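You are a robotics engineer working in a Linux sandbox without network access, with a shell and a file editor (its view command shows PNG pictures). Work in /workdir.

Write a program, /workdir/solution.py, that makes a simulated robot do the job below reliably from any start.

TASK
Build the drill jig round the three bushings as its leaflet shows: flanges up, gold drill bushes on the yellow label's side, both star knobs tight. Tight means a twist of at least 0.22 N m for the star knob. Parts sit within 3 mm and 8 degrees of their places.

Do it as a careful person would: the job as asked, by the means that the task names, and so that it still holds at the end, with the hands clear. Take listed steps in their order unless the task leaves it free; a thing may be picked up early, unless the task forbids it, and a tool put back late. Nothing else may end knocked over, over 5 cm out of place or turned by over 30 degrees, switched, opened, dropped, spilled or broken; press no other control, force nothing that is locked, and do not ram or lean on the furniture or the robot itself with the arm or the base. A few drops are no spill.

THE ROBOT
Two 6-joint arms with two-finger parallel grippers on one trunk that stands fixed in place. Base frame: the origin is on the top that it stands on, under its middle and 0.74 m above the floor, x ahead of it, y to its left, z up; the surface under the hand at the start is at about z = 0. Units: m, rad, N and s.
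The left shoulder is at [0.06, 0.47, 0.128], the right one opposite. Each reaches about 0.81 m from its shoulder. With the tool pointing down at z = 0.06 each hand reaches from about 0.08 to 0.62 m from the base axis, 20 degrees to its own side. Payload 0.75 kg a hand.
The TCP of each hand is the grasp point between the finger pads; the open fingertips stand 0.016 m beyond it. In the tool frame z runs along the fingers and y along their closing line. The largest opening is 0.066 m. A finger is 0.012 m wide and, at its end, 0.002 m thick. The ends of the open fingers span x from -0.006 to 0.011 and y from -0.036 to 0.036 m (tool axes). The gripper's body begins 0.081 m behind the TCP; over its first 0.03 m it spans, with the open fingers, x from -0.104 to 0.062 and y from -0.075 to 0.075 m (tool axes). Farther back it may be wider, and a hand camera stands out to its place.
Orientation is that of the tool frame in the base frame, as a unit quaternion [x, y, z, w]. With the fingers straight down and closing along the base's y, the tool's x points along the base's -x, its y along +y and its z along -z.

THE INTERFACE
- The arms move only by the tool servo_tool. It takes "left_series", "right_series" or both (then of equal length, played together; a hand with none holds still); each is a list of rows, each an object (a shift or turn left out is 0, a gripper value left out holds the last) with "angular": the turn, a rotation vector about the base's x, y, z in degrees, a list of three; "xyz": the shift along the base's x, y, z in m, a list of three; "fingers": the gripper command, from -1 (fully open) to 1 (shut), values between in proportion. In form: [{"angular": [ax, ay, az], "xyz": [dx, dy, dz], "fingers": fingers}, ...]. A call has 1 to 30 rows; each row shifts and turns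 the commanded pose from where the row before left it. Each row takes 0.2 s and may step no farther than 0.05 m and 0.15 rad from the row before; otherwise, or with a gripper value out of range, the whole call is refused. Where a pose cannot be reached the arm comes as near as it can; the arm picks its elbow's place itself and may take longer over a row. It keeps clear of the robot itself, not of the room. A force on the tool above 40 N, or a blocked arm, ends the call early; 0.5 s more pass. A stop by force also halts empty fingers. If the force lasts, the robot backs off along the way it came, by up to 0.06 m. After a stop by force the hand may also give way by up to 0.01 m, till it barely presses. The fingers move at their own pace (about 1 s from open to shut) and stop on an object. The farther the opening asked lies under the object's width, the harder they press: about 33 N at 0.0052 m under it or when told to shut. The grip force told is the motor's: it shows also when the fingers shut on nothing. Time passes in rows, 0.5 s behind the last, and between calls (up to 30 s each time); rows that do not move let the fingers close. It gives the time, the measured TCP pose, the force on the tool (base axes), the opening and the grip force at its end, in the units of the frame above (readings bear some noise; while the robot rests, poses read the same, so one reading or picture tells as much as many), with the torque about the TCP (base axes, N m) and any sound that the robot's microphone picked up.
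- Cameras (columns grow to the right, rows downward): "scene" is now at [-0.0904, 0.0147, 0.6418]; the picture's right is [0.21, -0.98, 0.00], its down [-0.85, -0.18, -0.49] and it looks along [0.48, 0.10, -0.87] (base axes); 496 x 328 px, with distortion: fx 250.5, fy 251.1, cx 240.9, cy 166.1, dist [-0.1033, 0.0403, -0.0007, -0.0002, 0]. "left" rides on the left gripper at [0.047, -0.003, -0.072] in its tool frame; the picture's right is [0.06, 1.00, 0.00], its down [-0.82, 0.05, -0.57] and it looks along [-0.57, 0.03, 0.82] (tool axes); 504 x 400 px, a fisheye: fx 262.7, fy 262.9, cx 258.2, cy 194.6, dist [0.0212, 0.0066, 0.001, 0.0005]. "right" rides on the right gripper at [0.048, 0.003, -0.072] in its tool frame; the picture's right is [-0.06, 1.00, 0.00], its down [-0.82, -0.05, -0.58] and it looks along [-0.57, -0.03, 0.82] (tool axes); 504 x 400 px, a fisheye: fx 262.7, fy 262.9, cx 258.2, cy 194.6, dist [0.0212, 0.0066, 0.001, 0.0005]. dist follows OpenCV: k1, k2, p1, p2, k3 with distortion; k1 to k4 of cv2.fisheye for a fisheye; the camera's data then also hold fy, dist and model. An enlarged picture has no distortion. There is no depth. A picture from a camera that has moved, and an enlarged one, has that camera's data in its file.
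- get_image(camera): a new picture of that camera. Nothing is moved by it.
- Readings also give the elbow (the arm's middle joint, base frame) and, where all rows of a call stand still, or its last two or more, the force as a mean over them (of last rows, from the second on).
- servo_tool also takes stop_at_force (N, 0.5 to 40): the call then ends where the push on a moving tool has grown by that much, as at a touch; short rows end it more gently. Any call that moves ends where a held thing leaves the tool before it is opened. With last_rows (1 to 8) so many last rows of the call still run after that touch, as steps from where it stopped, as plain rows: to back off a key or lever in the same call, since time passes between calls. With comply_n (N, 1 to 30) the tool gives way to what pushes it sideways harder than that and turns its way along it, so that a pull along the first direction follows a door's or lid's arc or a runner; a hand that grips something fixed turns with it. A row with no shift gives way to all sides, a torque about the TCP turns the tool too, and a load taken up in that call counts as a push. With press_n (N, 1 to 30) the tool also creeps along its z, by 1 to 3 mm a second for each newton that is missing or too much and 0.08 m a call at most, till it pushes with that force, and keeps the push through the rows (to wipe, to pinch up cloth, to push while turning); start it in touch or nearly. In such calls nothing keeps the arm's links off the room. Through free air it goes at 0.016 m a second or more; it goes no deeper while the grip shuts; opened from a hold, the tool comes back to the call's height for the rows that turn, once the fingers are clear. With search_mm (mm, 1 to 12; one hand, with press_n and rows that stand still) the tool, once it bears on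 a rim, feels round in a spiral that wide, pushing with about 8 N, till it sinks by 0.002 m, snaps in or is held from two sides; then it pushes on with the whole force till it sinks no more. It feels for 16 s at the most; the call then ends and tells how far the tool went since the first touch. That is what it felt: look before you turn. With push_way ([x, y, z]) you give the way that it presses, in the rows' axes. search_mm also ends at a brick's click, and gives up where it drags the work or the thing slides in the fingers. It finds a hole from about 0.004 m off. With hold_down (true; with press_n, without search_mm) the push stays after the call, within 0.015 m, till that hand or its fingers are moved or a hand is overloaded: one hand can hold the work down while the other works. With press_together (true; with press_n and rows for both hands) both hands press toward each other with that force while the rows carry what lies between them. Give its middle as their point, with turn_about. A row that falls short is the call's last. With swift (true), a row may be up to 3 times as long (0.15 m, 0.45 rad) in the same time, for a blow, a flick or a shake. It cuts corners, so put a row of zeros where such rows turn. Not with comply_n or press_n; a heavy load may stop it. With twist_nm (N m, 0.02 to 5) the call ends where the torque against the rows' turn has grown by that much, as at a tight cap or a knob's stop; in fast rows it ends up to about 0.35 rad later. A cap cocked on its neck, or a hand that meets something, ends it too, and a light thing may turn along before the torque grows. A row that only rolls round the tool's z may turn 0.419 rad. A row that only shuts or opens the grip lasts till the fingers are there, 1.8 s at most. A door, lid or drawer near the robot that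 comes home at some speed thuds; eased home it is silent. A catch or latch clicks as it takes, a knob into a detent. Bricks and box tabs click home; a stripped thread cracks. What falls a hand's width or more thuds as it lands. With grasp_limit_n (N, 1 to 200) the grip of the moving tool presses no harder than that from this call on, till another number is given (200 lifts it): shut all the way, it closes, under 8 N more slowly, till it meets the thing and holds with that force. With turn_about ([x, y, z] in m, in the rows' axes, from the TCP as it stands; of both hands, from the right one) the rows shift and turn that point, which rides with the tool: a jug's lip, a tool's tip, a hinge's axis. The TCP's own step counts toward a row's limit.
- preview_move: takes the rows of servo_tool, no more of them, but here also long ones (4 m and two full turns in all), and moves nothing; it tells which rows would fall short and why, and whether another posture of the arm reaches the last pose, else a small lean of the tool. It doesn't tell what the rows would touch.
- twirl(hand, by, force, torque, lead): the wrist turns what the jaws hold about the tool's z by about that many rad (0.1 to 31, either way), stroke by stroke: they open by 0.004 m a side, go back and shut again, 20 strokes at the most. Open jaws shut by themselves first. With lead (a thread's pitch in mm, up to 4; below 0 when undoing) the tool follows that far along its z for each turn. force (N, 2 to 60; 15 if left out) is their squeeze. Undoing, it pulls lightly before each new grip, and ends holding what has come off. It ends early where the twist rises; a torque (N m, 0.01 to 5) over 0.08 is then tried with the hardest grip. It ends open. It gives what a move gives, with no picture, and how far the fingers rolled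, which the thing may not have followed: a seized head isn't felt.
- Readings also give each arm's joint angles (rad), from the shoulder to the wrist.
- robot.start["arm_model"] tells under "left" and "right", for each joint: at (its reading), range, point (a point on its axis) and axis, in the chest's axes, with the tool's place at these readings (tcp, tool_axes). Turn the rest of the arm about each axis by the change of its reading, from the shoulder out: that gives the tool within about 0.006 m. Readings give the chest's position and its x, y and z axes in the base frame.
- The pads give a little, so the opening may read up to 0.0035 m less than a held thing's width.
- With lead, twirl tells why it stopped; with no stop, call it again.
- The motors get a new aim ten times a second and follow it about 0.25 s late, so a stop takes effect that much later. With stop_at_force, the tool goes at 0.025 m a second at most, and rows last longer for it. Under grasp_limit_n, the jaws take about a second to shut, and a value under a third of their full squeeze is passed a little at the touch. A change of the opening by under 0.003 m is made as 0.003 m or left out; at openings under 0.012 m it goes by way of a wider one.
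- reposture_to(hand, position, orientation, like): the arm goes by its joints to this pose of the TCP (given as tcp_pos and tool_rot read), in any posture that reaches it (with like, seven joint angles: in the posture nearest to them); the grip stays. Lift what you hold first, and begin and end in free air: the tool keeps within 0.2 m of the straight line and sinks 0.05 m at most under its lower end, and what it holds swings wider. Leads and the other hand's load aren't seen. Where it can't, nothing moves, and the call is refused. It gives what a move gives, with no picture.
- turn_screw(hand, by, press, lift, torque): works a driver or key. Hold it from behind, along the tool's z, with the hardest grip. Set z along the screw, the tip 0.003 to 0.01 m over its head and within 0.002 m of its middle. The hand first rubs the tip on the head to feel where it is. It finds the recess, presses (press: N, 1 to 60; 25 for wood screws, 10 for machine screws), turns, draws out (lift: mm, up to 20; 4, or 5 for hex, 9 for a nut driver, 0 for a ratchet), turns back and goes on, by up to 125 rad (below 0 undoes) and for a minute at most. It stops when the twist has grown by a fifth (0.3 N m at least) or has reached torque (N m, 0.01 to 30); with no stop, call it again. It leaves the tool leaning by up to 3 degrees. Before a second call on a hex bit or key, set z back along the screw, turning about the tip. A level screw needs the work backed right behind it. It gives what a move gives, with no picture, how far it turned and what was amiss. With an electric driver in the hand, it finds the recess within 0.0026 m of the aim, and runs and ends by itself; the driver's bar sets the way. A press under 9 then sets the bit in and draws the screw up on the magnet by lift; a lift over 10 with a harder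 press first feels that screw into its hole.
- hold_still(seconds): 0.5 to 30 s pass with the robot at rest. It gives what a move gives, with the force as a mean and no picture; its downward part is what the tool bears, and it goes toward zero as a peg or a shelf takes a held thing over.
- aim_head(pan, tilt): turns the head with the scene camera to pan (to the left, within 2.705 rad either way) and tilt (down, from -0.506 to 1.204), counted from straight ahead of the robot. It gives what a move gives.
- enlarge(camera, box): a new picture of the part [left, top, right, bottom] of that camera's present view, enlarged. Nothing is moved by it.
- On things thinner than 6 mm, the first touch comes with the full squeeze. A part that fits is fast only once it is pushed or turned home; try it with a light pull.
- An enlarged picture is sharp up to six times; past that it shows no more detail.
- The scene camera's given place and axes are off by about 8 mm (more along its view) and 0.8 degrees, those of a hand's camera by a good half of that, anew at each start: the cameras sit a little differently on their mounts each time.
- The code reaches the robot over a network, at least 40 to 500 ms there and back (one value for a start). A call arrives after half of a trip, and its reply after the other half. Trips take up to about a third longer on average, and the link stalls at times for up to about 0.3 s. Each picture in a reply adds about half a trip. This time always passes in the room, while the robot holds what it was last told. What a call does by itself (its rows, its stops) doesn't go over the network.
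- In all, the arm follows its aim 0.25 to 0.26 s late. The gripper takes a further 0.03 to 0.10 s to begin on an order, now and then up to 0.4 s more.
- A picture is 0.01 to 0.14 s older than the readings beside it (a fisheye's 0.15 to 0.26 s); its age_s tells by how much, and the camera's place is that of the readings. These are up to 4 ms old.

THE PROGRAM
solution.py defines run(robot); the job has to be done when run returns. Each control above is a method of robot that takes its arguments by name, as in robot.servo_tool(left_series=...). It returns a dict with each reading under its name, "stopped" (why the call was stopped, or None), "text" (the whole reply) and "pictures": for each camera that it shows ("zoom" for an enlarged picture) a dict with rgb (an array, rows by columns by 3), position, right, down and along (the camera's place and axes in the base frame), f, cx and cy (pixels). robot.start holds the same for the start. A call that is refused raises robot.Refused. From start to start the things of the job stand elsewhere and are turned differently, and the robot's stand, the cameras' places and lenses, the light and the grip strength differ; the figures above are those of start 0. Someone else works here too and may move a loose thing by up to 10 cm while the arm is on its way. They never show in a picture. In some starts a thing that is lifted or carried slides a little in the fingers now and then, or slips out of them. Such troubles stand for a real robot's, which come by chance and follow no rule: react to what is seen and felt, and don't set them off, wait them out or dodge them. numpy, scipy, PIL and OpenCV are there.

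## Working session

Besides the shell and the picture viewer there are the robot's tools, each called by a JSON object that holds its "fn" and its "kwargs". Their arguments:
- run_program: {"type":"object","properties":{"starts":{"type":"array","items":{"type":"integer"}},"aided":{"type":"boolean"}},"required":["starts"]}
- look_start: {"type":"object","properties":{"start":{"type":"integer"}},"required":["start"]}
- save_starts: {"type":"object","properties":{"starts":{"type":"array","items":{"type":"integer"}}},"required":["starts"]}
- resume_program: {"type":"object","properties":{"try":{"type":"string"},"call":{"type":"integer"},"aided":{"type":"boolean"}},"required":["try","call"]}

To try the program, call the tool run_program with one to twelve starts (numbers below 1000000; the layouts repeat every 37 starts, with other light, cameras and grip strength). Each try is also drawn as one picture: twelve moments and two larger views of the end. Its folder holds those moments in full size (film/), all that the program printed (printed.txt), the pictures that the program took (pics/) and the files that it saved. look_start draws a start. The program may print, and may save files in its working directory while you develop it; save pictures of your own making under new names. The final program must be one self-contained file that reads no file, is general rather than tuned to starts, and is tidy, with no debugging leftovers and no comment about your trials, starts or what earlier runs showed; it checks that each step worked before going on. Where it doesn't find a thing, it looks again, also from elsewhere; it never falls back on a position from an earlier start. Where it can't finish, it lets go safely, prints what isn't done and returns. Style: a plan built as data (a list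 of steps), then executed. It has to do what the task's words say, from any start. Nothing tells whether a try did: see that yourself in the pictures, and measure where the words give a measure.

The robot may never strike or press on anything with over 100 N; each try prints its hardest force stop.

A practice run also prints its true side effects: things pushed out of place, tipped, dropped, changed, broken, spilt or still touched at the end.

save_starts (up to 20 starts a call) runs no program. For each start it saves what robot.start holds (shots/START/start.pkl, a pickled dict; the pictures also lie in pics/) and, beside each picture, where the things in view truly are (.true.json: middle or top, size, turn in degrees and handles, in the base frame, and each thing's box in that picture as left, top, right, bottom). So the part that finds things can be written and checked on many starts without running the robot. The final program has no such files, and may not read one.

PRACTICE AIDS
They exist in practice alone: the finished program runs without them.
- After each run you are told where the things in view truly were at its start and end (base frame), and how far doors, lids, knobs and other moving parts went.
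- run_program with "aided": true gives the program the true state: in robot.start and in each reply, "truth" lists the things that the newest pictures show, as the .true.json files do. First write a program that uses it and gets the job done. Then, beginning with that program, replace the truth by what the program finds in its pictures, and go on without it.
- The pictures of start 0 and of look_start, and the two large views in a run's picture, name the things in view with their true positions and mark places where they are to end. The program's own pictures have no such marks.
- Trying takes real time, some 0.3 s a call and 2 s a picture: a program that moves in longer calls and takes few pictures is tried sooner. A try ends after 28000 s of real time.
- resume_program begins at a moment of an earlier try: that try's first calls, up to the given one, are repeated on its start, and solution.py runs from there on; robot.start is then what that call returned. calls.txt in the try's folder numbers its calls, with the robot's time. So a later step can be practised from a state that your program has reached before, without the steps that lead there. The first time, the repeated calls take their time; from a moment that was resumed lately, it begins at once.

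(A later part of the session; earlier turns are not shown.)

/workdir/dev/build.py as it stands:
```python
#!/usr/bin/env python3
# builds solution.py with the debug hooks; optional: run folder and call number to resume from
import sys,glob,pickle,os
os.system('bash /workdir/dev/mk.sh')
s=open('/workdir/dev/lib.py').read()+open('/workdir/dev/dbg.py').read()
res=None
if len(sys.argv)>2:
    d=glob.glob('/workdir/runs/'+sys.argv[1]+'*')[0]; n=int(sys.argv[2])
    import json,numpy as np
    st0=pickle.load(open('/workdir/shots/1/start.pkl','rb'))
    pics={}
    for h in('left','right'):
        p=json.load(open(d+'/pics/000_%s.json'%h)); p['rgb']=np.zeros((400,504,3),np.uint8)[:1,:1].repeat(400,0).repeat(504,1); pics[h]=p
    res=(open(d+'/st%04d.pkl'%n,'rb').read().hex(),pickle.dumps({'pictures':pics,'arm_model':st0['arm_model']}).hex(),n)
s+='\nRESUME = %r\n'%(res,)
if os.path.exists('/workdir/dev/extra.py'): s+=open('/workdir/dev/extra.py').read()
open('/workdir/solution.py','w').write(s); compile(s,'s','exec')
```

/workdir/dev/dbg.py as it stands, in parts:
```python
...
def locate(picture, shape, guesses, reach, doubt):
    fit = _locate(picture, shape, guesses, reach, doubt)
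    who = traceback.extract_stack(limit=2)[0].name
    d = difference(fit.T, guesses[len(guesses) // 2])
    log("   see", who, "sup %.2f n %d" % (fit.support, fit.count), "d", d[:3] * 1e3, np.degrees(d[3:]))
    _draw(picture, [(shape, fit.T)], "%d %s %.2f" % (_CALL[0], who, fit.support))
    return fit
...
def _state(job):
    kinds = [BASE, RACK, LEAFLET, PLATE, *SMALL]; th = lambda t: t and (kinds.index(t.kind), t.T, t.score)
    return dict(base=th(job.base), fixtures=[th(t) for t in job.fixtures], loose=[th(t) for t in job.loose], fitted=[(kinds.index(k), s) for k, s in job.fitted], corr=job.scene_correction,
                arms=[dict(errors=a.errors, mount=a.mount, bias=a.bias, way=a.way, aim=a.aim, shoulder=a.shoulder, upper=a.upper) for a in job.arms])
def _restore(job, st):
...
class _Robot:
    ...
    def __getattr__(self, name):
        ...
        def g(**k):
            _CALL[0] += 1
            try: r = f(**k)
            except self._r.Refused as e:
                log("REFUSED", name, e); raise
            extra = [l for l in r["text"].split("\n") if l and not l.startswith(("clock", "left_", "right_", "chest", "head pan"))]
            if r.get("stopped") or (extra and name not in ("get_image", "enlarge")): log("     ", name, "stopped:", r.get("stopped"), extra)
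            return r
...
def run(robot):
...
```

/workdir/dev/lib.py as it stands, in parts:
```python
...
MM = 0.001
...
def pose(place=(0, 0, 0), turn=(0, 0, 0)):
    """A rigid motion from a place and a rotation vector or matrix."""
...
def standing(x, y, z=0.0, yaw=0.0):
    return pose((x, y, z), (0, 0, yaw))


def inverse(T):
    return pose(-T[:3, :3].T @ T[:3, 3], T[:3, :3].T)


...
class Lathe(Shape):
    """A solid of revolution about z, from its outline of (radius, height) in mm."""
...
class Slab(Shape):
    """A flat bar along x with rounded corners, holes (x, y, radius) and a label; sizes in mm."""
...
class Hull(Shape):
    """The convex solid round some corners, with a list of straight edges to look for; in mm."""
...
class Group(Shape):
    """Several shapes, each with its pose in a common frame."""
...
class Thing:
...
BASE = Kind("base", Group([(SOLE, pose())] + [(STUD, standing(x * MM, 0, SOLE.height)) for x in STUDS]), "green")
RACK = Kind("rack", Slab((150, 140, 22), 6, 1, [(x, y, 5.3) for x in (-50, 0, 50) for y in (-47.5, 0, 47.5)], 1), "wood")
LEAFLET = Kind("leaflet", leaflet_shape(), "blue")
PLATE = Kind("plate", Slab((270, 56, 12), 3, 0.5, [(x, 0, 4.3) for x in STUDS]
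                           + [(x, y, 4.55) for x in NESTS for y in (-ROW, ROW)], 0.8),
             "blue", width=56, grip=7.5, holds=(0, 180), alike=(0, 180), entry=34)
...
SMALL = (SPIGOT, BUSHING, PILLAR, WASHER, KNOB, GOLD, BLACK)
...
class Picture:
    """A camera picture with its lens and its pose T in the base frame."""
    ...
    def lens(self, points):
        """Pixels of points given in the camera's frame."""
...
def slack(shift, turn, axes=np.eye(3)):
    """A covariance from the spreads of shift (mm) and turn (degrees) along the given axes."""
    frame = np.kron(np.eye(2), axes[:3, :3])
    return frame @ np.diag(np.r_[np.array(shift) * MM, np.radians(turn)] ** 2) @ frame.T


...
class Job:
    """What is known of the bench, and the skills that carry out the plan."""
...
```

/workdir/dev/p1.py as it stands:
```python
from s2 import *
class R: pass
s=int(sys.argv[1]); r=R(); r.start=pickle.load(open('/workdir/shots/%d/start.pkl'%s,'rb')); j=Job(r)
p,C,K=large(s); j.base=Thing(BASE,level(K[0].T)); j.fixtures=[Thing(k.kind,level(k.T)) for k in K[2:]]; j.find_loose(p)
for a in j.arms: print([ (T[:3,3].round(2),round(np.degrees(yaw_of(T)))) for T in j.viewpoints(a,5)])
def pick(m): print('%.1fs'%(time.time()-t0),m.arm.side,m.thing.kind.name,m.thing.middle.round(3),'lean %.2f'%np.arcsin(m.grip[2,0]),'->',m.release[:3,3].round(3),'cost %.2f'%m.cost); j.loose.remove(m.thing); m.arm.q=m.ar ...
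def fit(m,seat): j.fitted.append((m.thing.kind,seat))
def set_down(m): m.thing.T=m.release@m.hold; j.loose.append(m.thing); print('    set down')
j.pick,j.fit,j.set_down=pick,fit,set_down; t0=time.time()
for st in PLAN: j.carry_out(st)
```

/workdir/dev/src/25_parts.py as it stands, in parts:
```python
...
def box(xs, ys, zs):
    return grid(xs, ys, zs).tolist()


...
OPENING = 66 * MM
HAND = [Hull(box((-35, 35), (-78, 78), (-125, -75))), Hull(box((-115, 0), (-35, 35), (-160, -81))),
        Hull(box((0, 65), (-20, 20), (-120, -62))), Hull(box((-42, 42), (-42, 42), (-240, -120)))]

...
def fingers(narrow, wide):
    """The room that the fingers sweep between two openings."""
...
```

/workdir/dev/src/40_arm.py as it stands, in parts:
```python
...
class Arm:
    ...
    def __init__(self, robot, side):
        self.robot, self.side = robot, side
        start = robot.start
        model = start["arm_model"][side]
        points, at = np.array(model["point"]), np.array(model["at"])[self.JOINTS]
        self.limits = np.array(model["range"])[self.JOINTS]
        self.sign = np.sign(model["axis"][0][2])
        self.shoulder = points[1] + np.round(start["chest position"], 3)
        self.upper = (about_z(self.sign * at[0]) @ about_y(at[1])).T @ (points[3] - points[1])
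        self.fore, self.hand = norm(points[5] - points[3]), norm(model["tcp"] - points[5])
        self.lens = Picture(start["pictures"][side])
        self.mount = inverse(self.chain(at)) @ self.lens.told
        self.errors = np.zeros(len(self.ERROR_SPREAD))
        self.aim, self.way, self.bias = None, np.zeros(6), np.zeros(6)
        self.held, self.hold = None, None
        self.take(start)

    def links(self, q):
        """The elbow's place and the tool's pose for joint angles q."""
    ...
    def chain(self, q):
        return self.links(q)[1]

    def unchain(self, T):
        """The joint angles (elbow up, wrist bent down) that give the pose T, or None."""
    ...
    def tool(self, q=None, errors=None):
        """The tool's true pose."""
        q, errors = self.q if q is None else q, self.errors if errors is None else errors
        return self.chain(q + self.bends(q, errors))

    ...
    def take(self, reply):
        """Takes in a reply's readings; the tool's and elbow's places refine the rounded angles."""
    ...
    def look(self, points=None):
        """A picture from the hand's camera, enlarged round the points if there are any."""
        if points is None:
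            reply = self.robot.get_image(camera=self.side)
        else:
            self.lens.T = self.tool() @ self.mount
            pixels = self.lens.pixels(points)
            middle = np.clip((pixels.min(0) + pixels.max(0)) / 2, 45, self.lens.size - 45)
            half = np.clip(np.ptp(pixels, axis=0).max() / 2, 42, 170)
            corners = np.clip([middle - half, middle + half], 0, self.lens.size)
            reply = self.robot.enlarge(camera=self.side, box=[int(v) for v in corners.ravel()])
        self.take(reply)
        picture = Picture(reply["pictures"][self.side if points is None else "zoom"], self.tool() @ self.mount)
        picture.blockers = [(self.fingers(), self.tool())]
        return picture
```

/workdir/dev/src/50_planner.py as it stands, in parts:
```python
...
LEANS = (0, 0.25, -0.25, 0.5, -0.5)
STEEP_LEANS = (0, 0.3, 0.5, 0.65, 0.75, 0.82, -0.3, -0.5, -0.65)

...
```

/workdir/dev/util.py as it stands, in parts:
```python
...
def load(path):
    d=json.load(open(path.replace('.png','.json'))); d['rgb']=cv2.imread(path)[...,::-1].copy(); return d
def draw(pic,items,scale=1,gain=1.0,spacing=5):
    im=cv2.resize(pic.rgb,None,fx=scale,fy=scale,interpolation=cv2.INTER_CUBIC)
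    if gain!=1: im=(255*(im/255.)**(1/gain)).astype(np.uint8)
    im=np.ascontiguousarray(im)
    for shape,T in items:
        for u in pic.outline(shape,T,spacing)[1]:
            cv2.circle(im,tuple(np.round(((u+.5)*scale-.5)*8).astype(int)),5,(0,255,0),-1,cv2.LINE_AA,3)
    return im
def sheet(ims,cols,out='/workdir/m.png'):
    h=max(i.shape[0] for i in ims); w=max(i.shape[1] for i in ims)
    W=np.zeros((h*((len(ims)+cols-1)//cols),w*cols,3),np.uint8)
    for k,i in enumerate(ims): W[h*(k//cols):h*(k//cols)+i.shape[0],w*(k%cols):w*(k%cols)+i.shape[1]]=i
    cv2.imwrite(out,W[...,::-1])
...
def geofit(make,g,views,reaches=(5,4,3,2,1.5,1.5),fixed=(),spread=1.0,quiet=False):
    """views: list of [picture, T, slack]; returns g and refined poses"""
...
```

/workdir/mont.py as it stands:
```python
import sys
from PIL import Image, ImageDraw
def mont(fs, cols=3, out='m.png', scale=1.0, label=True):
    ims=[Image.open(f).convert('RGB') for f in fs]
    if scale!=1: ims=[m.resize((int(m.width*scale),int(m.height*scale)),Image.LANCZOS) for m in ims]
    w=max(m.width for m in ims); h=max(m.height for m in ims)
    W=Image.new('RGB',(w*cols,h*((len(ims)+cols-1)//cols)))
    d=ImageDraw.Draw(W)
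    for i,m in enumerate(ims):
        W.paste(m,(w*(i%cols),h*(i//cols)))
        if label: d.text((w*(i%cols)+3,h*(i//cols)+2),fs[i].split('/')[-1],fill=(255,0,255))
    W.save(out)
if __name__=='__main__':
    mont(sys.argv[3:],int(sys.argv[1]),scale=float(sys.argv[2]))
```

```bash
cd /workdir/dev; python3 - <<'E'
s=open('src/40_arm.py').read()
s=s.replace('''        self.mount = inverse(self.chain(at)) @ self.lens.told
''','').replace('''        self.take(start)
''','''        self.take(start)
        self.mount = self.told_mount = inverse(self.chain(self.q)) @ self.lens.told
''')
s=s.replace('''        self.take(reply)
        picture = Picture(reply["pictures"][self.side if points is None else "zoom"], self.tool() @ self.mount)
        picture.blockers = [(self.fingers(), self.tool())]
''','''        picture = Picture(reply["pictures"][self.side if points is None else "zoom"])
        self.q = self.unchain(picture.told @ inverse(self.told_mount))
        picture.T, picture.blockers = self.tool() @ self.mount, [(self.fingers(), self.tool())]
''')
open('src/40_arm.py','w').write(s)
s=open('src/25_parts.py').read()
s=s.replace("Hull(box((-115, 0), (-35, 35), (-160, -81))),\n        Hull(box((0, 65), (-20, 20), (-120, -62))),","\n        Hull(box((-104, 0), (-35, 35), [-81]) + box((-125, 0), (-35, 35), (-160, -111))),\n        Hull(box((0, 60), (-20, 20), [-62]) + box((0, 75), (-20, 20), (-120, -85))),").replace("-75))), \n","-75))),\n")
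open('src/25_parts.py','w').write(s)
s=open('src/50_planner.py').read()
s=s.replace("STEEP_LEANS = (0, 0.3, 0.5, 0.65, 0.75, 0.82, -0.3, -0.5, -0.65)","STEEP_LEANS = (0, 0.3, 0.5, 0.65, 0.75, 0.82, 0.88, -0.3, -0.5, -0.65)")
open('src/50_planner.py','w').write(s)
E
python3 build.py; python3 p1.py 1 2>&1 | tail -4;  python3 - <<'E'
import json; d=json.load(open('/workdir/runs/013_start5/pics/000_left.json')); print(d)
E
```

```text
    ~~~~~~~~~~~~^^^^^^
  File "/workdir/dev/lib.py", line 1502, in advance
    raise Trouble(f"no {kind.name} can be reached")
lib.Trouble: no black drill bush can be reached
{'position': [0.3062, 0.0307, 0.2888], 'right': [-0.0581, 0.9982, 0.0136], 'down': [0.8228, 0.0401, 0.567], 'along': [0.5654, 0.0441, -0.8236], 'f': 262.7, 'cx': 258.2, 'cy': 194.6, 'fy': 262.9, 'dist': [0.0212, 0.0066, 0.001, 0.0005], 'model': 'fisheye', 'age_s': 0.204}
```

{"fn": "run_program", "kwargs": {"starts": [5,13]}}

```text
start 5: the program ran to its end; ended at 155 s after 66 calls; force stops 0; side effects: dj spigot0 is still touched; picture: runs/014_start5/film.png
truly, at the start (base frame, m): jig base middle [0.335, -0.02, 0.045], turned -90.0 degrees; locating spigot middle [0.078, -0.12, 0.022], turned 74.0 degrees; undrilled bushing middle [0.457, 0.036, 0.013], turned 101.0 degrees; gold drill bush middle [0.285, -0.448, 0.011], turned 26.0 degrees; black drill bush middle [0.421, -0.353, 0.011], turned -19.0 degrees; locating spigot middle [0.441, -0.1, 0.022], turned -43.0 degrees; undrilled bushing middle [0.206, 0.387, 0.013], turned -57.0 degrees; gold drill bush middle [0.46, -0.314, 0.011], turned 105.0 degrees; black drill bush middle [0.422, -0.263, 0.011], turned 42.0 degrees; locating spigot middle [0.056, -0.291, 0.022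], turned 53.0 degrees; undrilled bushing middle [0.186, 0.166, 0.013], turned -12.0 degrees; gold drill bush middle [0.175, -0.113, 0.011], turned -161.0 degrees; black drill bush middle [0.415, -0.056, 0.011], turned -176.0 degrees; bush plate middle [0.245, -0.061, 0.006], turned -90.0 degrees; spacer pillar middle [0.088, 0.267, 0.018], turned 151.0 degrees; slotted washer middle [0.074, 0.158, 0.005], turned 175.0 degrees
truly, at the end (base frame, m): jig base middle [0.335, -0.02, 0.045], turned -90.0 degrees; locating spigot middle [0.336, -0.081, 0.032], turned 57.0 degrees; undrilled bushing middle [0.457, 0.036, 0.013], turned 101.0 degrees; gold drill bush middle [0.285, -0.448, 0.011], turned 26.0 degrees; black drill bush middle [0.421, -0.353, 0.011], turned -19.0 degrees; locating spigot middle [0.441, -0.1, 0.022], turned -43.0 degrees; undrilled bushing middle [0.206, 0.387, 0.013], turned -57.0 degrees; gold drill bush middle [0.46, -0.314, 0.011], turned 105.0 degrees; black drill bush middle [0.422, -0.263, 0.011], turned 42.0 degrees; locating spigot middle [0.056, -0.291, 0.022], turned 53.0 degrees; undrilled bushing middle [0.186, 0.166, 0.013], turned -12.0 degrees; gold drill bush middle [0.175, -0.113, 0.011], turned -161.0 degrees; black drill bush middle [0.415, -0.056, 0.011], turned -176.0 degrees; bush plate middle [0.245, -0.061, 0.006], turned -90.0 degrees; spacer pillar middle [0.088, 0.267, 0.018], turned 151.0 degrees; slotted washer middle [0.074, 0.158, 0.005], turned 175.0 degrees
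EXC Trouble('the spigot did not go home')
fitted 0 real 169 s

start 13: the program ran to its end; ended at 152 s after 83 calls; force stops 0; side effects: none; picture: runs/014_start13/film.png
truly, at the start (base frame, m): jig base middle [0.335, 0.08, 0.045], turned -90.0 degrees; locating spigot middle [0.44, -0.199, 0.022], turned -12.0 degrees; undrilled bushing middle [0.482, 0.434, 0.013], turned -156.0 degrees; gold drill bush middle [0.157, 0.108, 0.011], turned -91.0 degrees; black drill bush middle [0.43, -0.013, 0.011], turned 179.0 degrees; locating spigot middle [0.191, -0.277, 0.022], turned 15.0 degrees; undrilled bushing middle [0.147, 0.311, 0.013], turned 72.0 degrees; gold drill bush middle [0.429, -0.265, 0.011], turned 81.0 degrees; black drill bush middle [0.299, -0.343, 0.011], turned -10.0 degrees; locating spigot middle [0.389, -0.092, 0.022], turned 36.0 degrees; undrilled bushing middle [0.547, 0.299, 0.013], turned -155.0 degrees; gold drill bush middle [0.176, -0.015, 0.011], turned -90.0 degrees; black drill bush middle [0.23, -0.089, 0.011], turned -149.0 degrees; bush plate middle [0.23, 0.157, 0.006], turned -85.0 degrees; spacer pillar middle [0.283, 0.463, 0.018], turned -35.0 degrees; slotted washer middle [0.137, 0.093, 0.005], turned -45.0 degrees
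truly, at the end (base frame, m): jig base middle [0.335, 0.08, 0.045], turned -90.0 degrees; locating spigot middle [0.488, -0.176, 0.012], turned -80.0 degrees; undrilled bushing middle [0.482, 0.434, 0.013], turned -156.0 degrees; gold drill bush middle [0.157, 0.108, 0.011], turned -91.0 degrees; black drill bush middle [0.43, -0.013, 0.011], turned 179.0 degrees; locating spigot middle [0.191, -0.277, 0.022], turned 15.0 degrees; undrilled bushing middle [0.147, 0.311, 0.013], turned 72.0 degrees; gold drill bush middle [0.429, -0.265, 0.011], turned 81.0 degrees; black drill bush middle [0.299, -0.343, 0.011], turned -10.0 degrees; locating spigot middle [0.335, 0.018, 0.032], turned 37.0 degrees; undrilled bushing middle [0.547, 0.299, 0.013], turned -155.0 degrees; gold drill bush middle [0.176, -0.015, 0.011], turned -90.0 degrees; black drill bush middle [0.23, -0.089, 0.011], turned -149.0 degrees; bush plate middle [0.23, 0.157, 0.006], turned -85.0 degrees; spacer pillar middle [0.283, 0.463, 0.018], turned -35.0 degrees; slotted washer middle [0.137, 0.093, 0.005], turned -45.0 degrees
EXC Trouble('the fingers missed the spigot')
fitted 1 real 166 s
```

```bash
cd /workdir; cut -c1-260 runs/014_start13/log.txt | head -90; echo; sed -n '/PICK/,$p' runs/014_start5/log.txt | head -40
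```

```text
[1]       servo_tool stopped: None ["left joints allow a turn about the tool's z of: [3.84, -2.094]"]
[1]       spread 66.0 -> 65.9 0.1
[3]       servo_tool stopped: None ["left joints allow a turn about the tool's z of: [2.967, -2.967]"]
[4]       servo_tool stopped: None ["right joints allow a turn about the tool's z of: [2.094, -3.84]"]
[4]       spread 66.0 -> 65.9 0.1
[6]       servo_tool stopped: None ["right joints allow a turn about the tool's z of: [2.967, -2.967]"]
[17]       servo_tool stopped: None ["left joints allow a turn about the tool's z of: [4.189, -1.92]"]
[18]    see fit_mount sup 1.00 n 620 d [ 1.91 -3.69 -3.47] [-0.03 -0.25 -0.37]
[18]    see get_ready sup 0.79 n 298 d [17.1  10.84  6.61] [ 0.83 -2.98  3.75]
[19]       servo_tool stopped: None ["left joints allow a turn about the tool's z of: [1.047, -5.061]"]
[20]       servo_tool stopped: None ["left joints allow a turn about the tool's z of: [0.175, -5.76]"]
[21]    see get_ready sup 0.86 n 510 d [ 4.06 -9.6  -1.07] [-0.58 -0.79  0.44]
[22]       servo_tool stopped: None ["left joints allow a turn about the tool's z of: [1.92, -4.014]"]
[23]    see get_ready sup 0.73 n 368 d [4.58 1.55 5.75] [-0.43 -0.18  0.23]
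[24]       servo_tool stopped: None ["left joints allow a turn about the tool's z of: [2.443, -3.491]"]
[25]    see get_ready sup 0.75 n 330 d [ 0.19  0.38 -2.25] [-0.06  0.4  -0.37]
[26]       servo_tool stopped: None ["left joints allow a turn about the tool's z of: [4.189, -1.745]"]
[27]    see get_ready sup 0.77 n 304 d [-1.28 -1.59 -1.67] [-0.58 -0.75 -0.26]
[28]       servo_tool stopped: None ["left joints allow a turn about the tool's z of: [3.142, -2.967]"]
[29]       servo_tool stopped: None ["right joints allow a turn about the tool's z of: [1.745, -4.189]"]
[30]    see fit_mount sup 0.95 n 622 d [-0.84  4.44 -3.42] [-0.26  0.25  0.32]
[30]    see get_ready sup 0.79 n 330 d [-4.   -0.48  0.1 ] [-0.37  2.58  1.61]
[31]       servo_tool stopped: None ["right joints allow a turn about the tool's z of: [4.189, -1.745]"]
[32]    see get_ready sup 0.89 n 514 d [ 2.79 -2.49  2.02] [ 0.12 -0.34  0.03]
[33]       servo_tool stopped: None ["right joints allow a turn about the tool's z of: [3.84, -2.094]"]
[34]    see get_ready sup 0.80 n 400 d [ 1.29  0.9  -3.  ] [ 0.65  0.35 -0.53]
[35]       servo_tool stopped: None ["right joints allow a turn about the tool's z of: [2.967, -2.967]"]
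[36]    see get_ready sup 0.84 n 638 d [ 0.31 -0.94  0.59] [-0.16  0.48 -0.1 ]
[37]       servo_tool stopped: None ["right joints allow a turn about the tool's z of: [2.094, -3.84]"]
[38]    see get_ready sup 0.79 n 377 d [ 1.16  0.23 -0.03] [ 0.43 -0.37  0.46]
[39]       servo_tool stopped: None ["right joints allow a turn about the tool's z of: [2.967, -2.967]"]
[39] LOOSE 19 plate [228. 157.   6.] 0 0.00; washe [450. 321.   4.] 0 0.82; star  [421.  41.  13.] 0 0.73; star  [ 462. -102.   13.] 0 0.72; gold  [174. -16.  10.] 0 0.81; pilla [276. 461.  18.] 0 0.76; washe [134.  91.   5.] 0 0.71; gold  [154. 107.  10.] 0 0
[39] READY base [333.87  80.91] -89.43403308349278 [array([ -24.9 ,   -3.14,   -0.45,   49.93,   21.36, -105.63,    1.38,    6.05,    8.29]), array([ 19.42,  10.15,  -4.29, -43.02, -18.44,  29.05,   0.17,  -0.34,   9.5 ])]
[39] STATE
[39] PICK t=46 right spigot at [386.58 -90.33  21.97] lean -0.25 yaw -165 -> [334.88  19.02  50.99] yaw -164 cost 0.84 open 32
[40]       servo_tool stopped: None ["right joints allow a turn about the tool's z of: [2.967, -2.967]"]
[40]       spread 50.0 -> 49.9 0.1
[41]       servo_tool stopped: None ["right joints allow a turn about the tool's z of: [2.269, -3.665]"]
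[42]       servo_tool stopped: None ["right joints allow a turn about the tool's z of: [2.269, -3.665]"]
[42]       move z 103.6 err [2.02 1.37 1.27] [ 0.26 -0.19 -0.12] F [0. 2. 2.]
[43]    see pick sup 0.86 n 536 d [ 2.7  -1.42 -6.34] [-0.19  0.38 -0.01]
[44]       servo_tool stopped: None ["right joints allow a turn about the tool's z of: [2.269, -3.665]"]
[44]       spread 31.5 -> 30.8 0.1
[45]       servo_tool stopped: None ["right joints allow a turn about the tool's z of: [2.269, -3.665]"]
[45]       move z 66.3 err [0.47 1.   1.26] [ 0.01 -0.15  0.17] F [0. 1. 2.]
[46]       servo_tool stopped: None ["right joints allow a turn about the tool's z of: [2.269, -3.665]"]
[46]       move z 42.1 err [ 0.05  0.06 -0.25] [ 0.12  0.1  -0.13] F [0. 0. 4.]
[47]       servo_tool stopped: None ["right joints allow a turn about the tool's z of: [2.269, -3.665]"]
[47]       spread 0.0 -> 14.4 25.1
[48]       servo_tool stopped: None ["right joints allow a turn about the tool's z of: [2.269, -3.665]"]
[48]       move z 66.2 err [-0.2  -1.54 -3.36] [-0.26  0.07 -0.16] F [-0. -0. -4.]
[48]  FIT (62, 0, 5.5, 0)
[49]       servo_tool stopped: None ["right joints allow a turn about the tool's z of: [2.094, -3.84]"]
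[50]    see sight_jig sup 0.74 n 499 d [-1.04 -0.18 -0.33] [-0.01  0.1   0.21]
[51]    see sight_held sup 0.66 n 509 d [-0.6   0.25  1.13] [ 0.2   0.93 -0.28]
[51]    hold [ 3.23  0.15 10.64] axis [-14.98  -0.27]
[52]       servo_tool stopped: None ["right joints allow a turn about the tool's z of: [2.094, -3.84]"]
[52]       move z 83.8 err [-1.12  2.56  1.85] [ 0.3   0.31 -0.01] F [1. 2. 2.]
[53]    see sight_jig sup 0.85 n 1178 d [ 0.66 -1.48  0.02] [-0.37  0.47  0.07]
[54]       servo_tool stopped: None ["right joints allow a turn about the tool's z of: [2.094, -3.84]"]
[54]       move z 72.5 err [-0.07  1.15  0.63] [-0.05  0.   -0.01] F [1. 3. 2.]
[55]       servo_tool stopped: None ["right joints allow a turn about the tool's z of: [2.094, -3.84]"]
[55]       move z 69.5 err [0.87 0.11 1.11] [-0.06  0.02 -0.02] F [ 2.  4. -3.]
[56]       servo_tool stopped: None ["right joints allow a turn about the tool's z of: [2.094, -3.84]"]
[56]       move z 67.5 err [ 1.2  -0.12  2.4 ] [-0.04 -0.03 -0.06] F [ 4.  9. -1.]
[57]       servo_tool stopped: None ["right joints allow a turn about the tool's z of: [2.094, -3.84]"]
[57]       move z 66.3 err [ 0.52 -0.44 -0.62] [-0.04 -0.23  0.08] F [1. 2. 1.]
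[58]       servo_tool stopped: None ["right joints allow a turn about the tool's z of: [2.094, -3.84]"]
[58]       move z 69.5 err [-0.77 -1.28 -4.12] [-0.26  0.1   0.1 ] F [-0. -1. -4.]
[59]       servo_tool stopped: None ["right joints allow a turn about the tool's z of: [2.094, -3.84]"]
[59]       move z 67.5 err [-0.36 -1.44 -1.05] [-0.22  0.24 -0.05] F [ 0. -0. -4.]
[60]       servo_tool stopped: None ["right joints allow a turn about the tool's z of: [2.094, -3.84]"]
[60]       move z 66.3 err [0.77 0.66 0.81] [ 0.28 -0.11 -0.15] F [-0. -1.  0.]
[61]       servo_tool stopped: None ["right joints allow a turn about the tool's z of: [2.094, -3.84]"]
[61]       move z 69.5 err [-1.35  1.13 -0.49] [ 0.28 -0.05  0.08] F [ 3.  4. -3.]
[62]       servo_tool stopped: None ["right joints allow a turn about the tool's z of: [2.094, -3.84]"]
[62]       move z 67.5 err [ 0.32 -0.56  1.65] [ 0.04 -0.11  0.16] F [-2. -5. -0.]
[63]       servo_tool stopped: None ["right joints allow a turn about the tool's z of: [2.094, -3.84]"]
[63]       move z 66.3 err [-0.75 -0.59 -1.45] [-0.28  0.13  0.04] F [-3. -6.  0.]
[64]       servo_tool stopped: None ["right joints allow a turn about the tool's z of: [2.094, -3.84]"]
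[64]       move z 69.5 err [-0.66 -0.12 -3.04] [-0.09  0.03  0.06] F [ 3.  2. -4.]
[65]       servo_tool stopped: None ["right joints allow a turn about the tool's z of: [2.094, -3.84]"]
[65]       move z 67.5 err [-0.47  0.19 -0.3 ] [-0.02 -0.02  0.06] F [ 2.  2. -2.]
[66]       servo_tool stopped: None ["right joints allow a turn about the tool's z of: [2.094, -3.84]"]
[66]       move z 66.3 err [0.06 1.23 1.18] [ 0.28 -0.11 -0.12] F [1. 2. 2.]
[67]       servo_tool stopped: None ["right joints allow a turn about the tool's z of: [2.094, -3.84]"]
[67]       move z 69.5 err [-0.27 -0.48 -0.06] [-0.23  0.07  0.15] F [-1. -2. -4.]
[68]       servo_tool stopped: None ["right joints allow a turn about the tool's z of: [2.094, -3.84]"]
[68]       move z 67.5 err [ 0.7  -0.04  0.84] [ 0.01 -0.08 -0.05] F [0. 2. 1.]
[69]       servo_tool stopped: None ["right joints allow a turn about the tool's z of: [2.094, -3.84]"]

[40] PICK t=51 right spigot at [  82.86 -120.7    22.01] lean -0.00 yaw -75 -> [341.37 -79.4   50.51] yaw -90 cost 0.36 open 32
[41]       servo_tool stopped: None ["right joints allow a turn about the tool's z of: [2.967, -2.967]"]
[41]       spread 50.0 -> 50.2 0.0
[42]       servo_tool stopped: None ["right joints allow a turn about the tool's z of: [3.316, -2.618]"]
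[43]       servo_tool stopped: None ["right joints allow a turn about the tool's z of: [3.316, -2.618]"]
[43]       move z 105.0 err [ 0.46  0.35 -1.35] [-0.2  -0.09  0.43] F [1. 0. 2.]
[44]    see pick sup 0.90 n 570 d [ 1.79 -0.69 -5.98] [-0.03 -0.11  0.01]
[45]       servo_tool stopped: None ["right joints allow a turn about the tool's z of: [3.316, -2.618]"]
[45]       spread 31.5 -> 31.2 0.1
[46]       servo_tool stopped: None ["right joints allow a turn about the tool's z of: [3.316, -2.618]"]
[46]       move z 67.0 err [-0.14  0.88 -0.74] [-0.1  -0.12 -0.08] F [-1.  1.  3.]
[47]       servo_tool stopped: None ["right joints allow a turn about the tool's z of: [3.316, -2.618]"]
[47]       move z 42.0 err [0.16 0.26 1.02] [ 0.22 -0.11 -0.08] F [-0.  1.  3.]
[48]       servo_tool stopped: None ["right joints allow a turn about the tool's z of: [3.316, -2.618]"]
[48]       spread 0.0 -> 14.1 32.8
[49]       servo_tool stopped: None ["right joints allow a turn about the tool's z of: [3.316, -2.618]"]
[49]       move z 67.3 err [-0.21 -2.28 -2.74] [-0.09  0.11 -0.06] F [-0.  0. -5.]
[49]  FIT (62, 0, 5.5, 0)
[50]       servo_tool stopped: None ["right joints allow a turn about the tool's z of: [3.665, -2.269]"]
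[51]    see sight_jig sup 0.75 n 316 d [ 1.87 -1.45  0.11] [0.14 0.08 0.01]
[52]    see sight_held sup 0.68 n 537 d [-0.42 -0.28  0.89] [-0.28  0.26 -0.01]
[52]    hold [ 3.86  0.26 12.11] axis [-0.56 -0.39]
[53]       servo_tool stopped: None ["right joints allow a turn about the tool's z of: [3.665, -2.269]"]
[53]       move z 85.1 err [0.36 1.   0.32] [ 0.19  0.08 -0.24] F [0. 0. 2.]
[54]    see sight_jig sup 0.70 n 536 d [-1.4  -0.63 -1.55] [0.13 0.11 0.09]
[55]       servo_tool stopped: None ["right joints allow a turn about the tool's z of: [3.665, -2.269]"]
[55]       move z 71.5 err [ 0.87  0.54 -0.55] [-0.14 -0.06 -0.09] F [ 2. -0.  2.]
[56]       servo_tool stopped: None ["right joints allow a turn about the tool's z of: [3.665, -2.269]"]
[56]       move z 68.5 err [ 0.02 -0.89  0.96] [-0.18  0.15 -0.07] F [ 6.  7. -2.]
[57]       servo_tool stopped: None ["right joints allow a turn about the tool's z of: [3.665, -2.269]"]
[57]       move z 66.5 err [-0.22 -0.29 -0.14] [ 0.21 -0.1   0.19] F [2. 1. 1.]
[58]       servo_tool stopped: None ["right joints allow a turn about the tool's z of: [3.665, -2.269]"]
[58]       move z 65.3 err [-0.31 -0.58 -0.51] [ 0.06 -0.04  0.21] F [-4. -5. -1.]
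[59]       servo_tool stopped: None ["right joints allow a turn about the tool's z of: [3.665, -2.269]"]
[59]       move z 68.5 err [ 0.41  1.01 -0.18] [ 0.07 -0.2  -0.25] F [-0. -1. -5.]
[60]       servo_tool stopped: None ["right joints allow a turn about the tool's z of: [3.665, -2.269]"]
[60]       move z 66.5 err [0.8  0.74 1.6 ] [ 0.12 -0.03 -0.23] F [-0.  0. -0.]
[61]       servo_tool stopped: None ["right joints allow a turn about the tool's z of: [3.665, -2.269]"]
[61]       move z 65.3 err [0.77 0.04 0.42] [-0.19 -0.05  0.36] F [1. 1. 2.]
[62]       servo_tool stopped: None ["right joints allow a turn about the tool's z of: [3.665, -2.269]"]
```

```bash
cd /workdir; sed -i 's/"chest", "head pan"))\]/"chest", "head pan")) and "joints allow" not in l]/' dev/dbg.py; grep -v "joints allow" runs/014_start13/log.txt | cut -c1-200 | sed -n '/^\[69\]/,$p' | head -24; grep -v "joints allow" runs/014_start5/log.txt | sed -n '/^\[62\]/,$p' | head -6; cd runs/014_start13; python3 ../../mont.py 4 0.95 o0043.jpg o0050.jpg o0051.jpg o0053.jpg o0018.jpg o007*.jpg; cp m.png ../../ 2>/dev/null; ls
```

```text
[69]       move z 66.3 err [-0.48  0.37  0.77] [ 0.11 -0.01 -0.33] F [0. 0. 2.]
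[70]       move z 56.5 err [0.87 0.73 2.78] [ 0.13 -0.12 -0.1 ] F [1. 2. 2.]
[71]   release at [62.02  0.95  7.41] F [0. 1. 4.]
[72]       spread 25.4 -> 25.4 0.1
[73]       move z 81.3 err [ 0.05 -0.45  0.86] [-0.31  0.05  0.02] F [ 0.  0. -4.]
[73] STATE
[73] PICK t=46 right spigot at [ 438.13 -195.98   21.99] lean -0.50 yaw -150 -> [332.15  76.89  50.7 ] yaw -119 cost 2.00 open 32
[74]       spread 50.0 -> 50.3 0.0
[76]       move z 97.9 err [ 0.32 -0.44  0.23] [ 0.28 -0.22  0.16] F [0. 1. 2.]
[77]    see pick sup 0.84 n 493 d [ 1.99 -2.75 -7.19] [-0.35  0.2   0.12]
[78]       spread 31.5 -> 31.2 0.0
[79]       move z 63.0 err [-2.5  -1.48 -2.19] [-0.31  0.47  0.07] F [-4. -3.  1.]
[80]       move z 41.0 err [ 0.51 -1.38 -1.03] [-0.43  0.11  0.17] F [-3. -3.  0.]
[81]       move z 41.0 err [1.71 1.1  3.25] [ 0.75 -0.4  -0.34] F [ 4.  4. -2.]
[82]       move z 41.0 err [0.6  0.13 0.28] [ 0.1  -0.41  0.31] F [1. 0. 2.]
[83]       spread 0.0 -> 0.0 18.4
[83] Traceback (most recent call last):
  File "solution.py", line 1600, in run
    _run(r)
    ~~~~^^^
  File "solution.py", line 1516, in run
    job.carry_out(step)
    ~~~~~~~~~~~~~^^^^^^
  File "solution.py", line 1509, in carry_out
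[62]       move z 68.5 err [-3.09  0.38 -1.95] [-0.14  0.44  0.07] F [ 4.  3. -3.]
[63]       move z 66.5 err [-0.66  0.2   2.17] [ 0.02 -0.19  0.15] F [ 4.  6. -2.]
[64]       move z 65.3 err [-0.13  0.07 -0.49] [-0.01  0.08 -0.13] F [-3. -2.  2.]
[65]       move z 55.5 err [-1.01  1.45  2.07] [ 0.36  0.28 -0.27] F [-0.  2.  2.]
[66] Traceback (most recent call last):
  File "solution.py", line 1600, in run
calls.txt
film
film.png
log.txt
m.png
o0018.jpg
o0021.jpg
o0023.jpg
o0025.jpg
o0027.jpg
o0030.jpg
o0032.jpg
o0034.jpg
o0036.jpg
o0038.jpg
o0039.jpg
o0043.jpg
o0050.jpg
o0051.jpg
o0053.jpg
o0077.jpg
pics
printed.txt
solution.py
st0039.pkl
st0073.pkl
```

View /workdir/m.png

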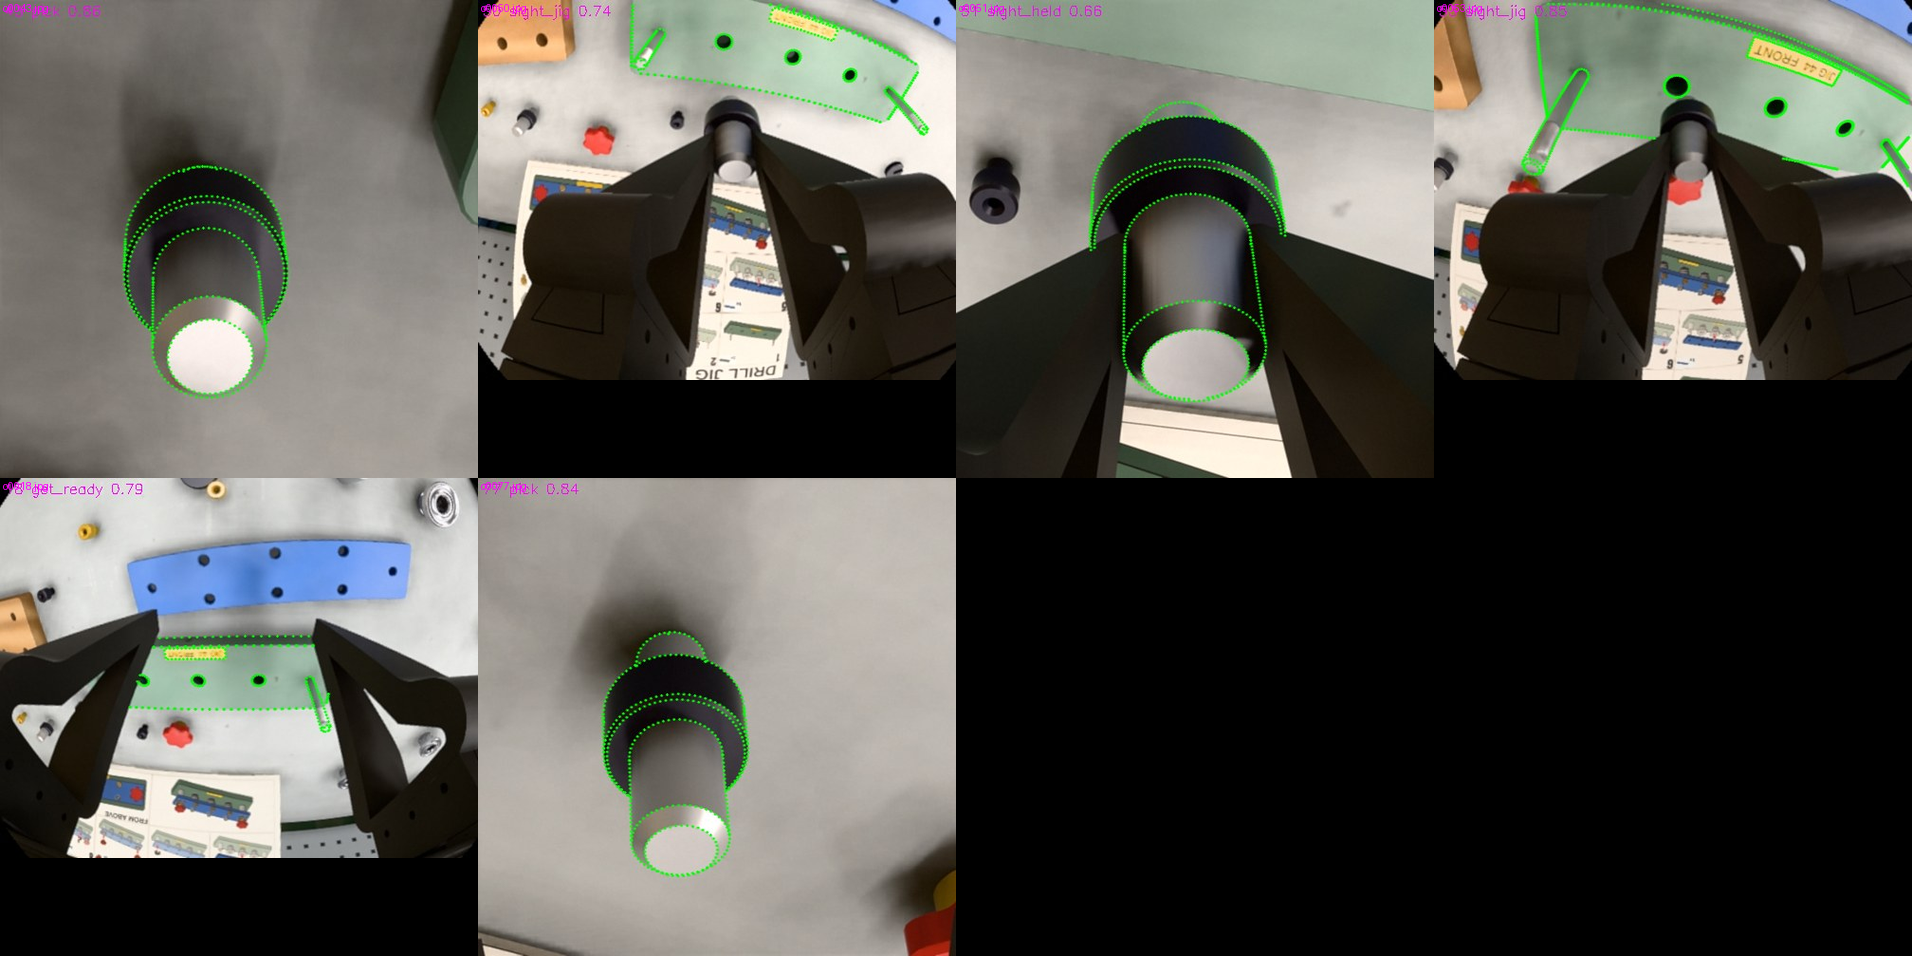

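```bash
cd /workdir/dev; cat >> util.py <<'E'
class _R: pass
def job_of(run,n=None):
    d=glob.glob('/workdir/runs/'+run+'*')[0] if not run.startswith('/') else run
    r=_R(); r.start=dict(pickle.load(open('/workdir/shots/1/start.pkl','rb'))); j=Job(r)
    fs=sorted(glob.glob(d+'/st*.pkl')); f=[x for x in fs if n is None or int(x[-8:-4])<=n]; st=pickle.load(open(f[-1] if f else fs[0],'rb'))
    kinds=[BASE,RACK,LEAFLET,PLATE,*SMALL]; th=lambda t:Thing(kinds[t[0]],t[1],t[2])
    j.base=th(st['base']); j.fixtures=[th(t) for t in st['fixtures']]; j.loose=[th(t) for t in st['loose']]; j.fitted=[(kinds[k],s) for k,s in st['fitted']]; j.scene_correction=st['corr']
    for a,x in zip(j.arms,st['arms']): a.__dict__.update(x)
    j.dir=d; return j
def pic_of(j,call,side=None,width=None):
    f=glob.glob(j.dir+'/pics/%03d_*.png'%(call+1))[0]; p=Picture(load(f))
    a=j.arms[{'left':0,'right':1}[side or f.split('_')[-1][:-4]]]
    a.q=a.unchain(p.told@inverse(a.told_mount)); p.T=a.tool()@a.mount; p.arm=a; p.tool=a.tool()
    if width: p.blockers=[(fingers(width,width),a.tool())]
    return p
E
sed -i 's/mount=a.mount, /mount=a.mount, told_mount=a.told_mount, /' dbg.py; cat > g4.py <<'E'
from util import *
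def base(h,L,sx,sr,sc,hx,hr,bev,ch,lx,l0,l1,a,b):
    stud=Lathe([(0,0),(sr,0),(sr,L-sc),(sr-sc,L),(0,L)])
    return Group([(Slab((280,b,h),6,bev,[(x,0,hr) for x in(-hx,0,hx)],ch,[(-lx,l0),(lx,l0),(lx,l1),(-lx,l1)]),pose((0,0,(20-h)*MM)))]+[(stud,standing(x*MM,0,20*MM)) for x in(-sx,sx)])
V=[]
for run,calls in(('014_start13',[18,21,23,25,27,30,32,34,36,38,50,53]),('014_start5',[51,54])):
    j=job_of(run)
    for c in calls:
        p=pic_of(j,c,width=66 if c<40 else 15); f=locate(p,BASE.shape,[j.base.T],.02,slack((5,5,5),(1,1,1))); V.append([p,f.T,slack((5,5,5),(1,1,1))]); print(round(f.support,2),end=' ')
g,Ts=geofit(base,[20,68,115,3.95,1,62,6.25,.55,.7,30,-38,-26,280,80],V,(6,5,4,3,2,1.5,1.5),spread=2)
ims=[draw(v[0],[(base(*g),T)],scale=2,spacing=8) for v,T in list(zip(V,Ts))]
sheet([ims[k][:500] for k in (1,8,11,13)],2)
E
python3 g4.py
```

```text
Traceback (most recent call last):
  File "/workdir/dev/g4.py", line 9, in <module>
    p=pic_of(j,c,width=66 if c<40 else 15); f=locate(p,BASE.shape,[j.base.T],.02,slack((5,5,5),(1,1,1))); V.append([p,f.T,slack((5,5,5),(1,1,1))]); print(round(f.support,2),end=' ')
  File "/workdir/dev/util.py", line 77, in pic_of
    f=glob.glob(j.dir+'/pics/%03d_*.png'%(call+1))[0]; p=Picture(load(f))
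      ~~~~~~~~~~~~~~~~~~~~~~~~~~~~~~~~~~~~~~~~~~~~^^^
IndexError: list index out of range
```

View /workdir/m.png

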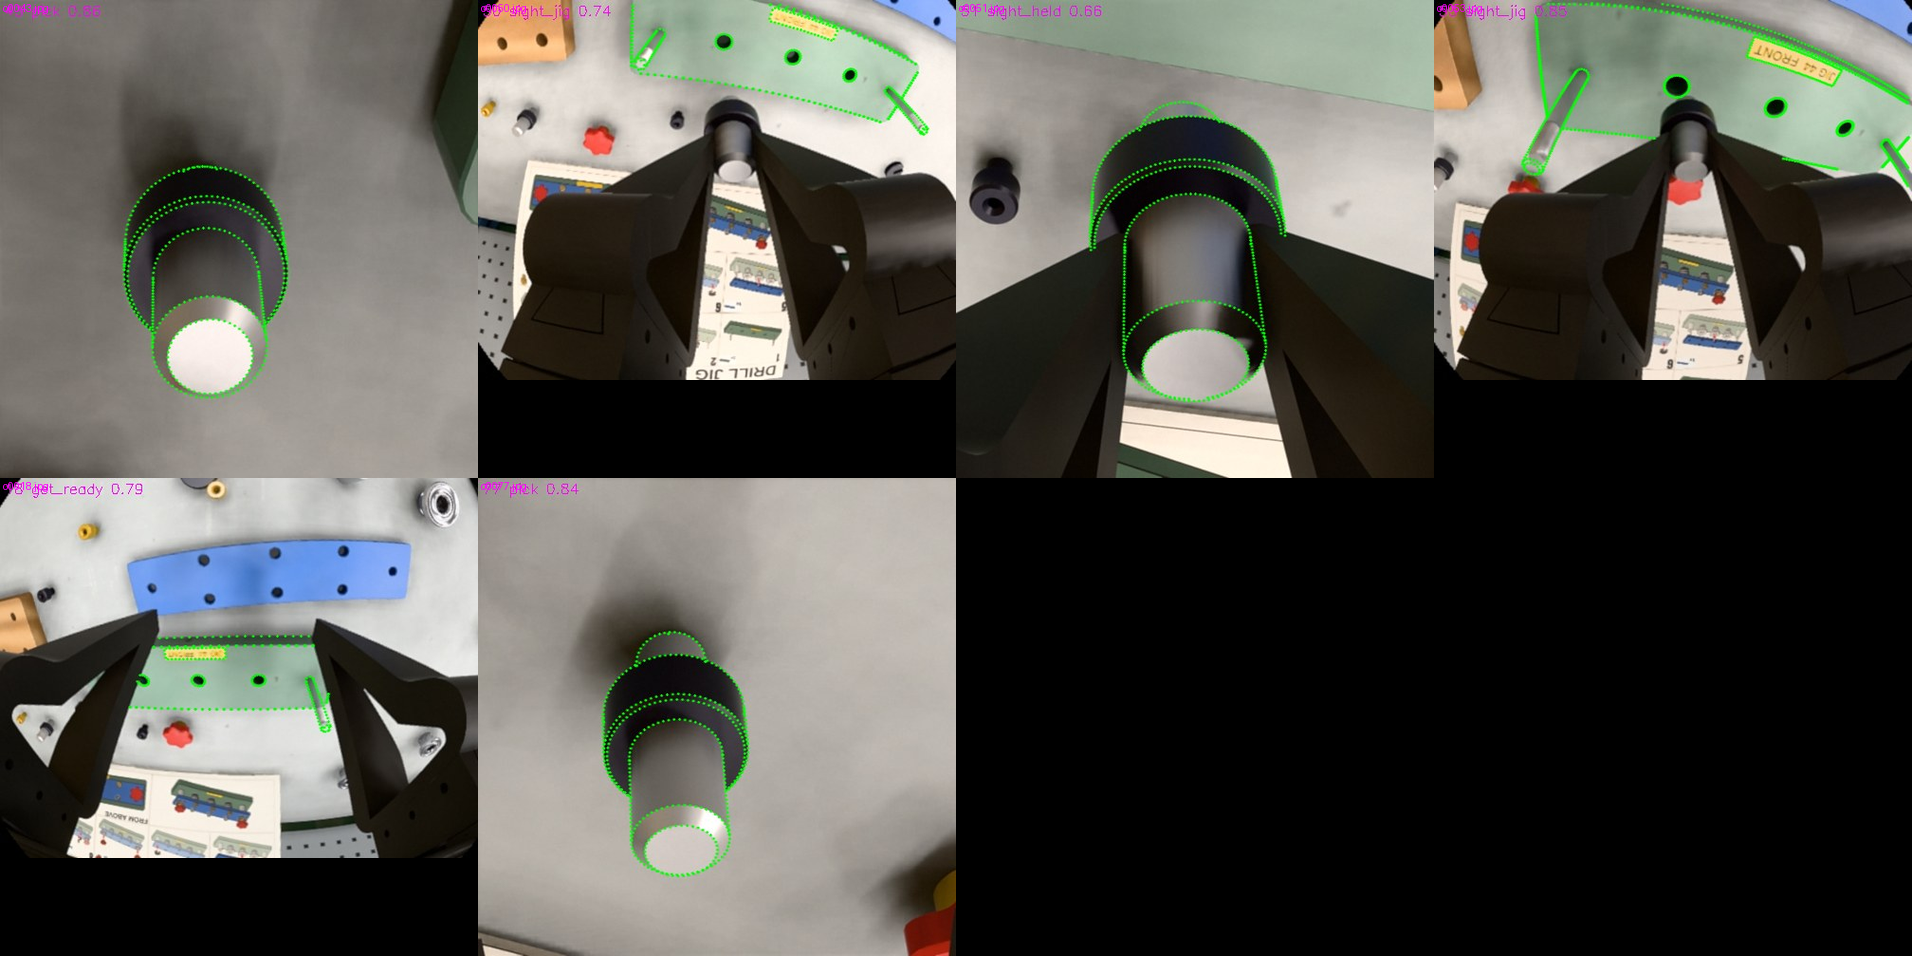

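```bash
cd /workdir/dev; ls ../runs/014_start13/pics/*.png | xargs -n1 basename | tr '\n' ' '; sed -n '16,22p;48,54p' ../runs/014_start13/calls.txt | tr '\n' ';'
```

```text
000_left.png 000_right.png 000_scene.png 010_scene.png 011_zoom.png 012_zoom.png 013_zoom.png 014_zoom.png 015_zoom.png 016_zoom.png 017_zoom.png 018_zoom.png 021_left.png 025_left.png 028_left.png 030_left.png 033_left.png 037_right.png 040_right.png 042_right.png 045_right.png 047_right.png 055_zoom.png 063_right.png 064_zoom.png 067_right.png 094_zoom.png 16 12.3 s enlarge;17 16.7 s servo_tool;18 16.8 s get_image;19 23.8 s servo_tool;20 26.8 s servo_tool;21 26.9 s get_image;22 33.1 s servo_tool;48 111.9 s servo_tool;49 115.1 s servo_tool;50 115.1 s get_image;51 115.4 s enlarge;52 117.5 s servo_tool;53 117.6 s get_image;54 119.3 s servo_tool;
```

```bash
cd /workdir/dev; python3 - <<'E'
s=open('util.py').read()
s=s.replace("    f=glob.glob(j.dir+'/pics/%03d_*.png'%(call+1))[0]; p=Picture(load(f))","""    cs=[int(l.split()[0]) for l in open(j.dir+'/calls.txt') if 'get_image' in l or 'enlarge' in l]
    fs=sorted([f for f in glob.glob(j.dir+'/pics/*.png') if '/000_' not in f],key=lambda f:int(f.split('/')[-1].split('_')[0]))
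    f=fs[len(fs)-len(cs)+cs.index(call)]; p=Picture(load(f))""")
open('util.py','w').write(s)
E
python3 g4.py
```

```text
0.78 0.86 0.73 0.76 0.75 0.8 0.89 0.8 0.84 0.8 0.75 0.84 0.75 0.69 6 [ 22.36  67.72 115.28   3.81   0.88  61.98   6.15   0.08   0.6   30.3  -38.52 -25.64 280.    79.41] 0.77
5 [ 22.71  67.27 115.31   3.79   0.8   61.96   6.13   0.02   0.58  30.35 -38.75 -25.58 280.    79.28] 0.82
4 [ 22.85  67.03 115.3    3.8    0.78  61.95   6.13   0.02   0.58  30.34 -39.01 -25.56 280.    79.24] 0.83
3 [ 22.9   66.96 115.29   3.83   0.76  61.97   6.13   0.02   0.58  30.32 -39.14 -25.56 280.    79.25] 0.85
2 [ 22.91  66.92 115.28   3.85   0.77  61.98   6.14   0.02   0.59  30.29 -39.19 -25.56 280.    79.25] 0.85
1.5 [ 22.91  66.89 115.28   3.87   0.79  61.99   6.14   0.03   0.59  30.28 -39.21 -25.56 280.    79.25] 0.85
1.5 [ 22.9   66.83 115.28   3.87   0.81  61.99   6.14   0.03   0.59  30.28 -39.23 -25.56 280.    79.25] 0.85
+- [0.09 0.08 0.03 0.01 0.06 0.03 1.41 0.02 1.41 0.05 0.03 0.03 2.   0.03]
```

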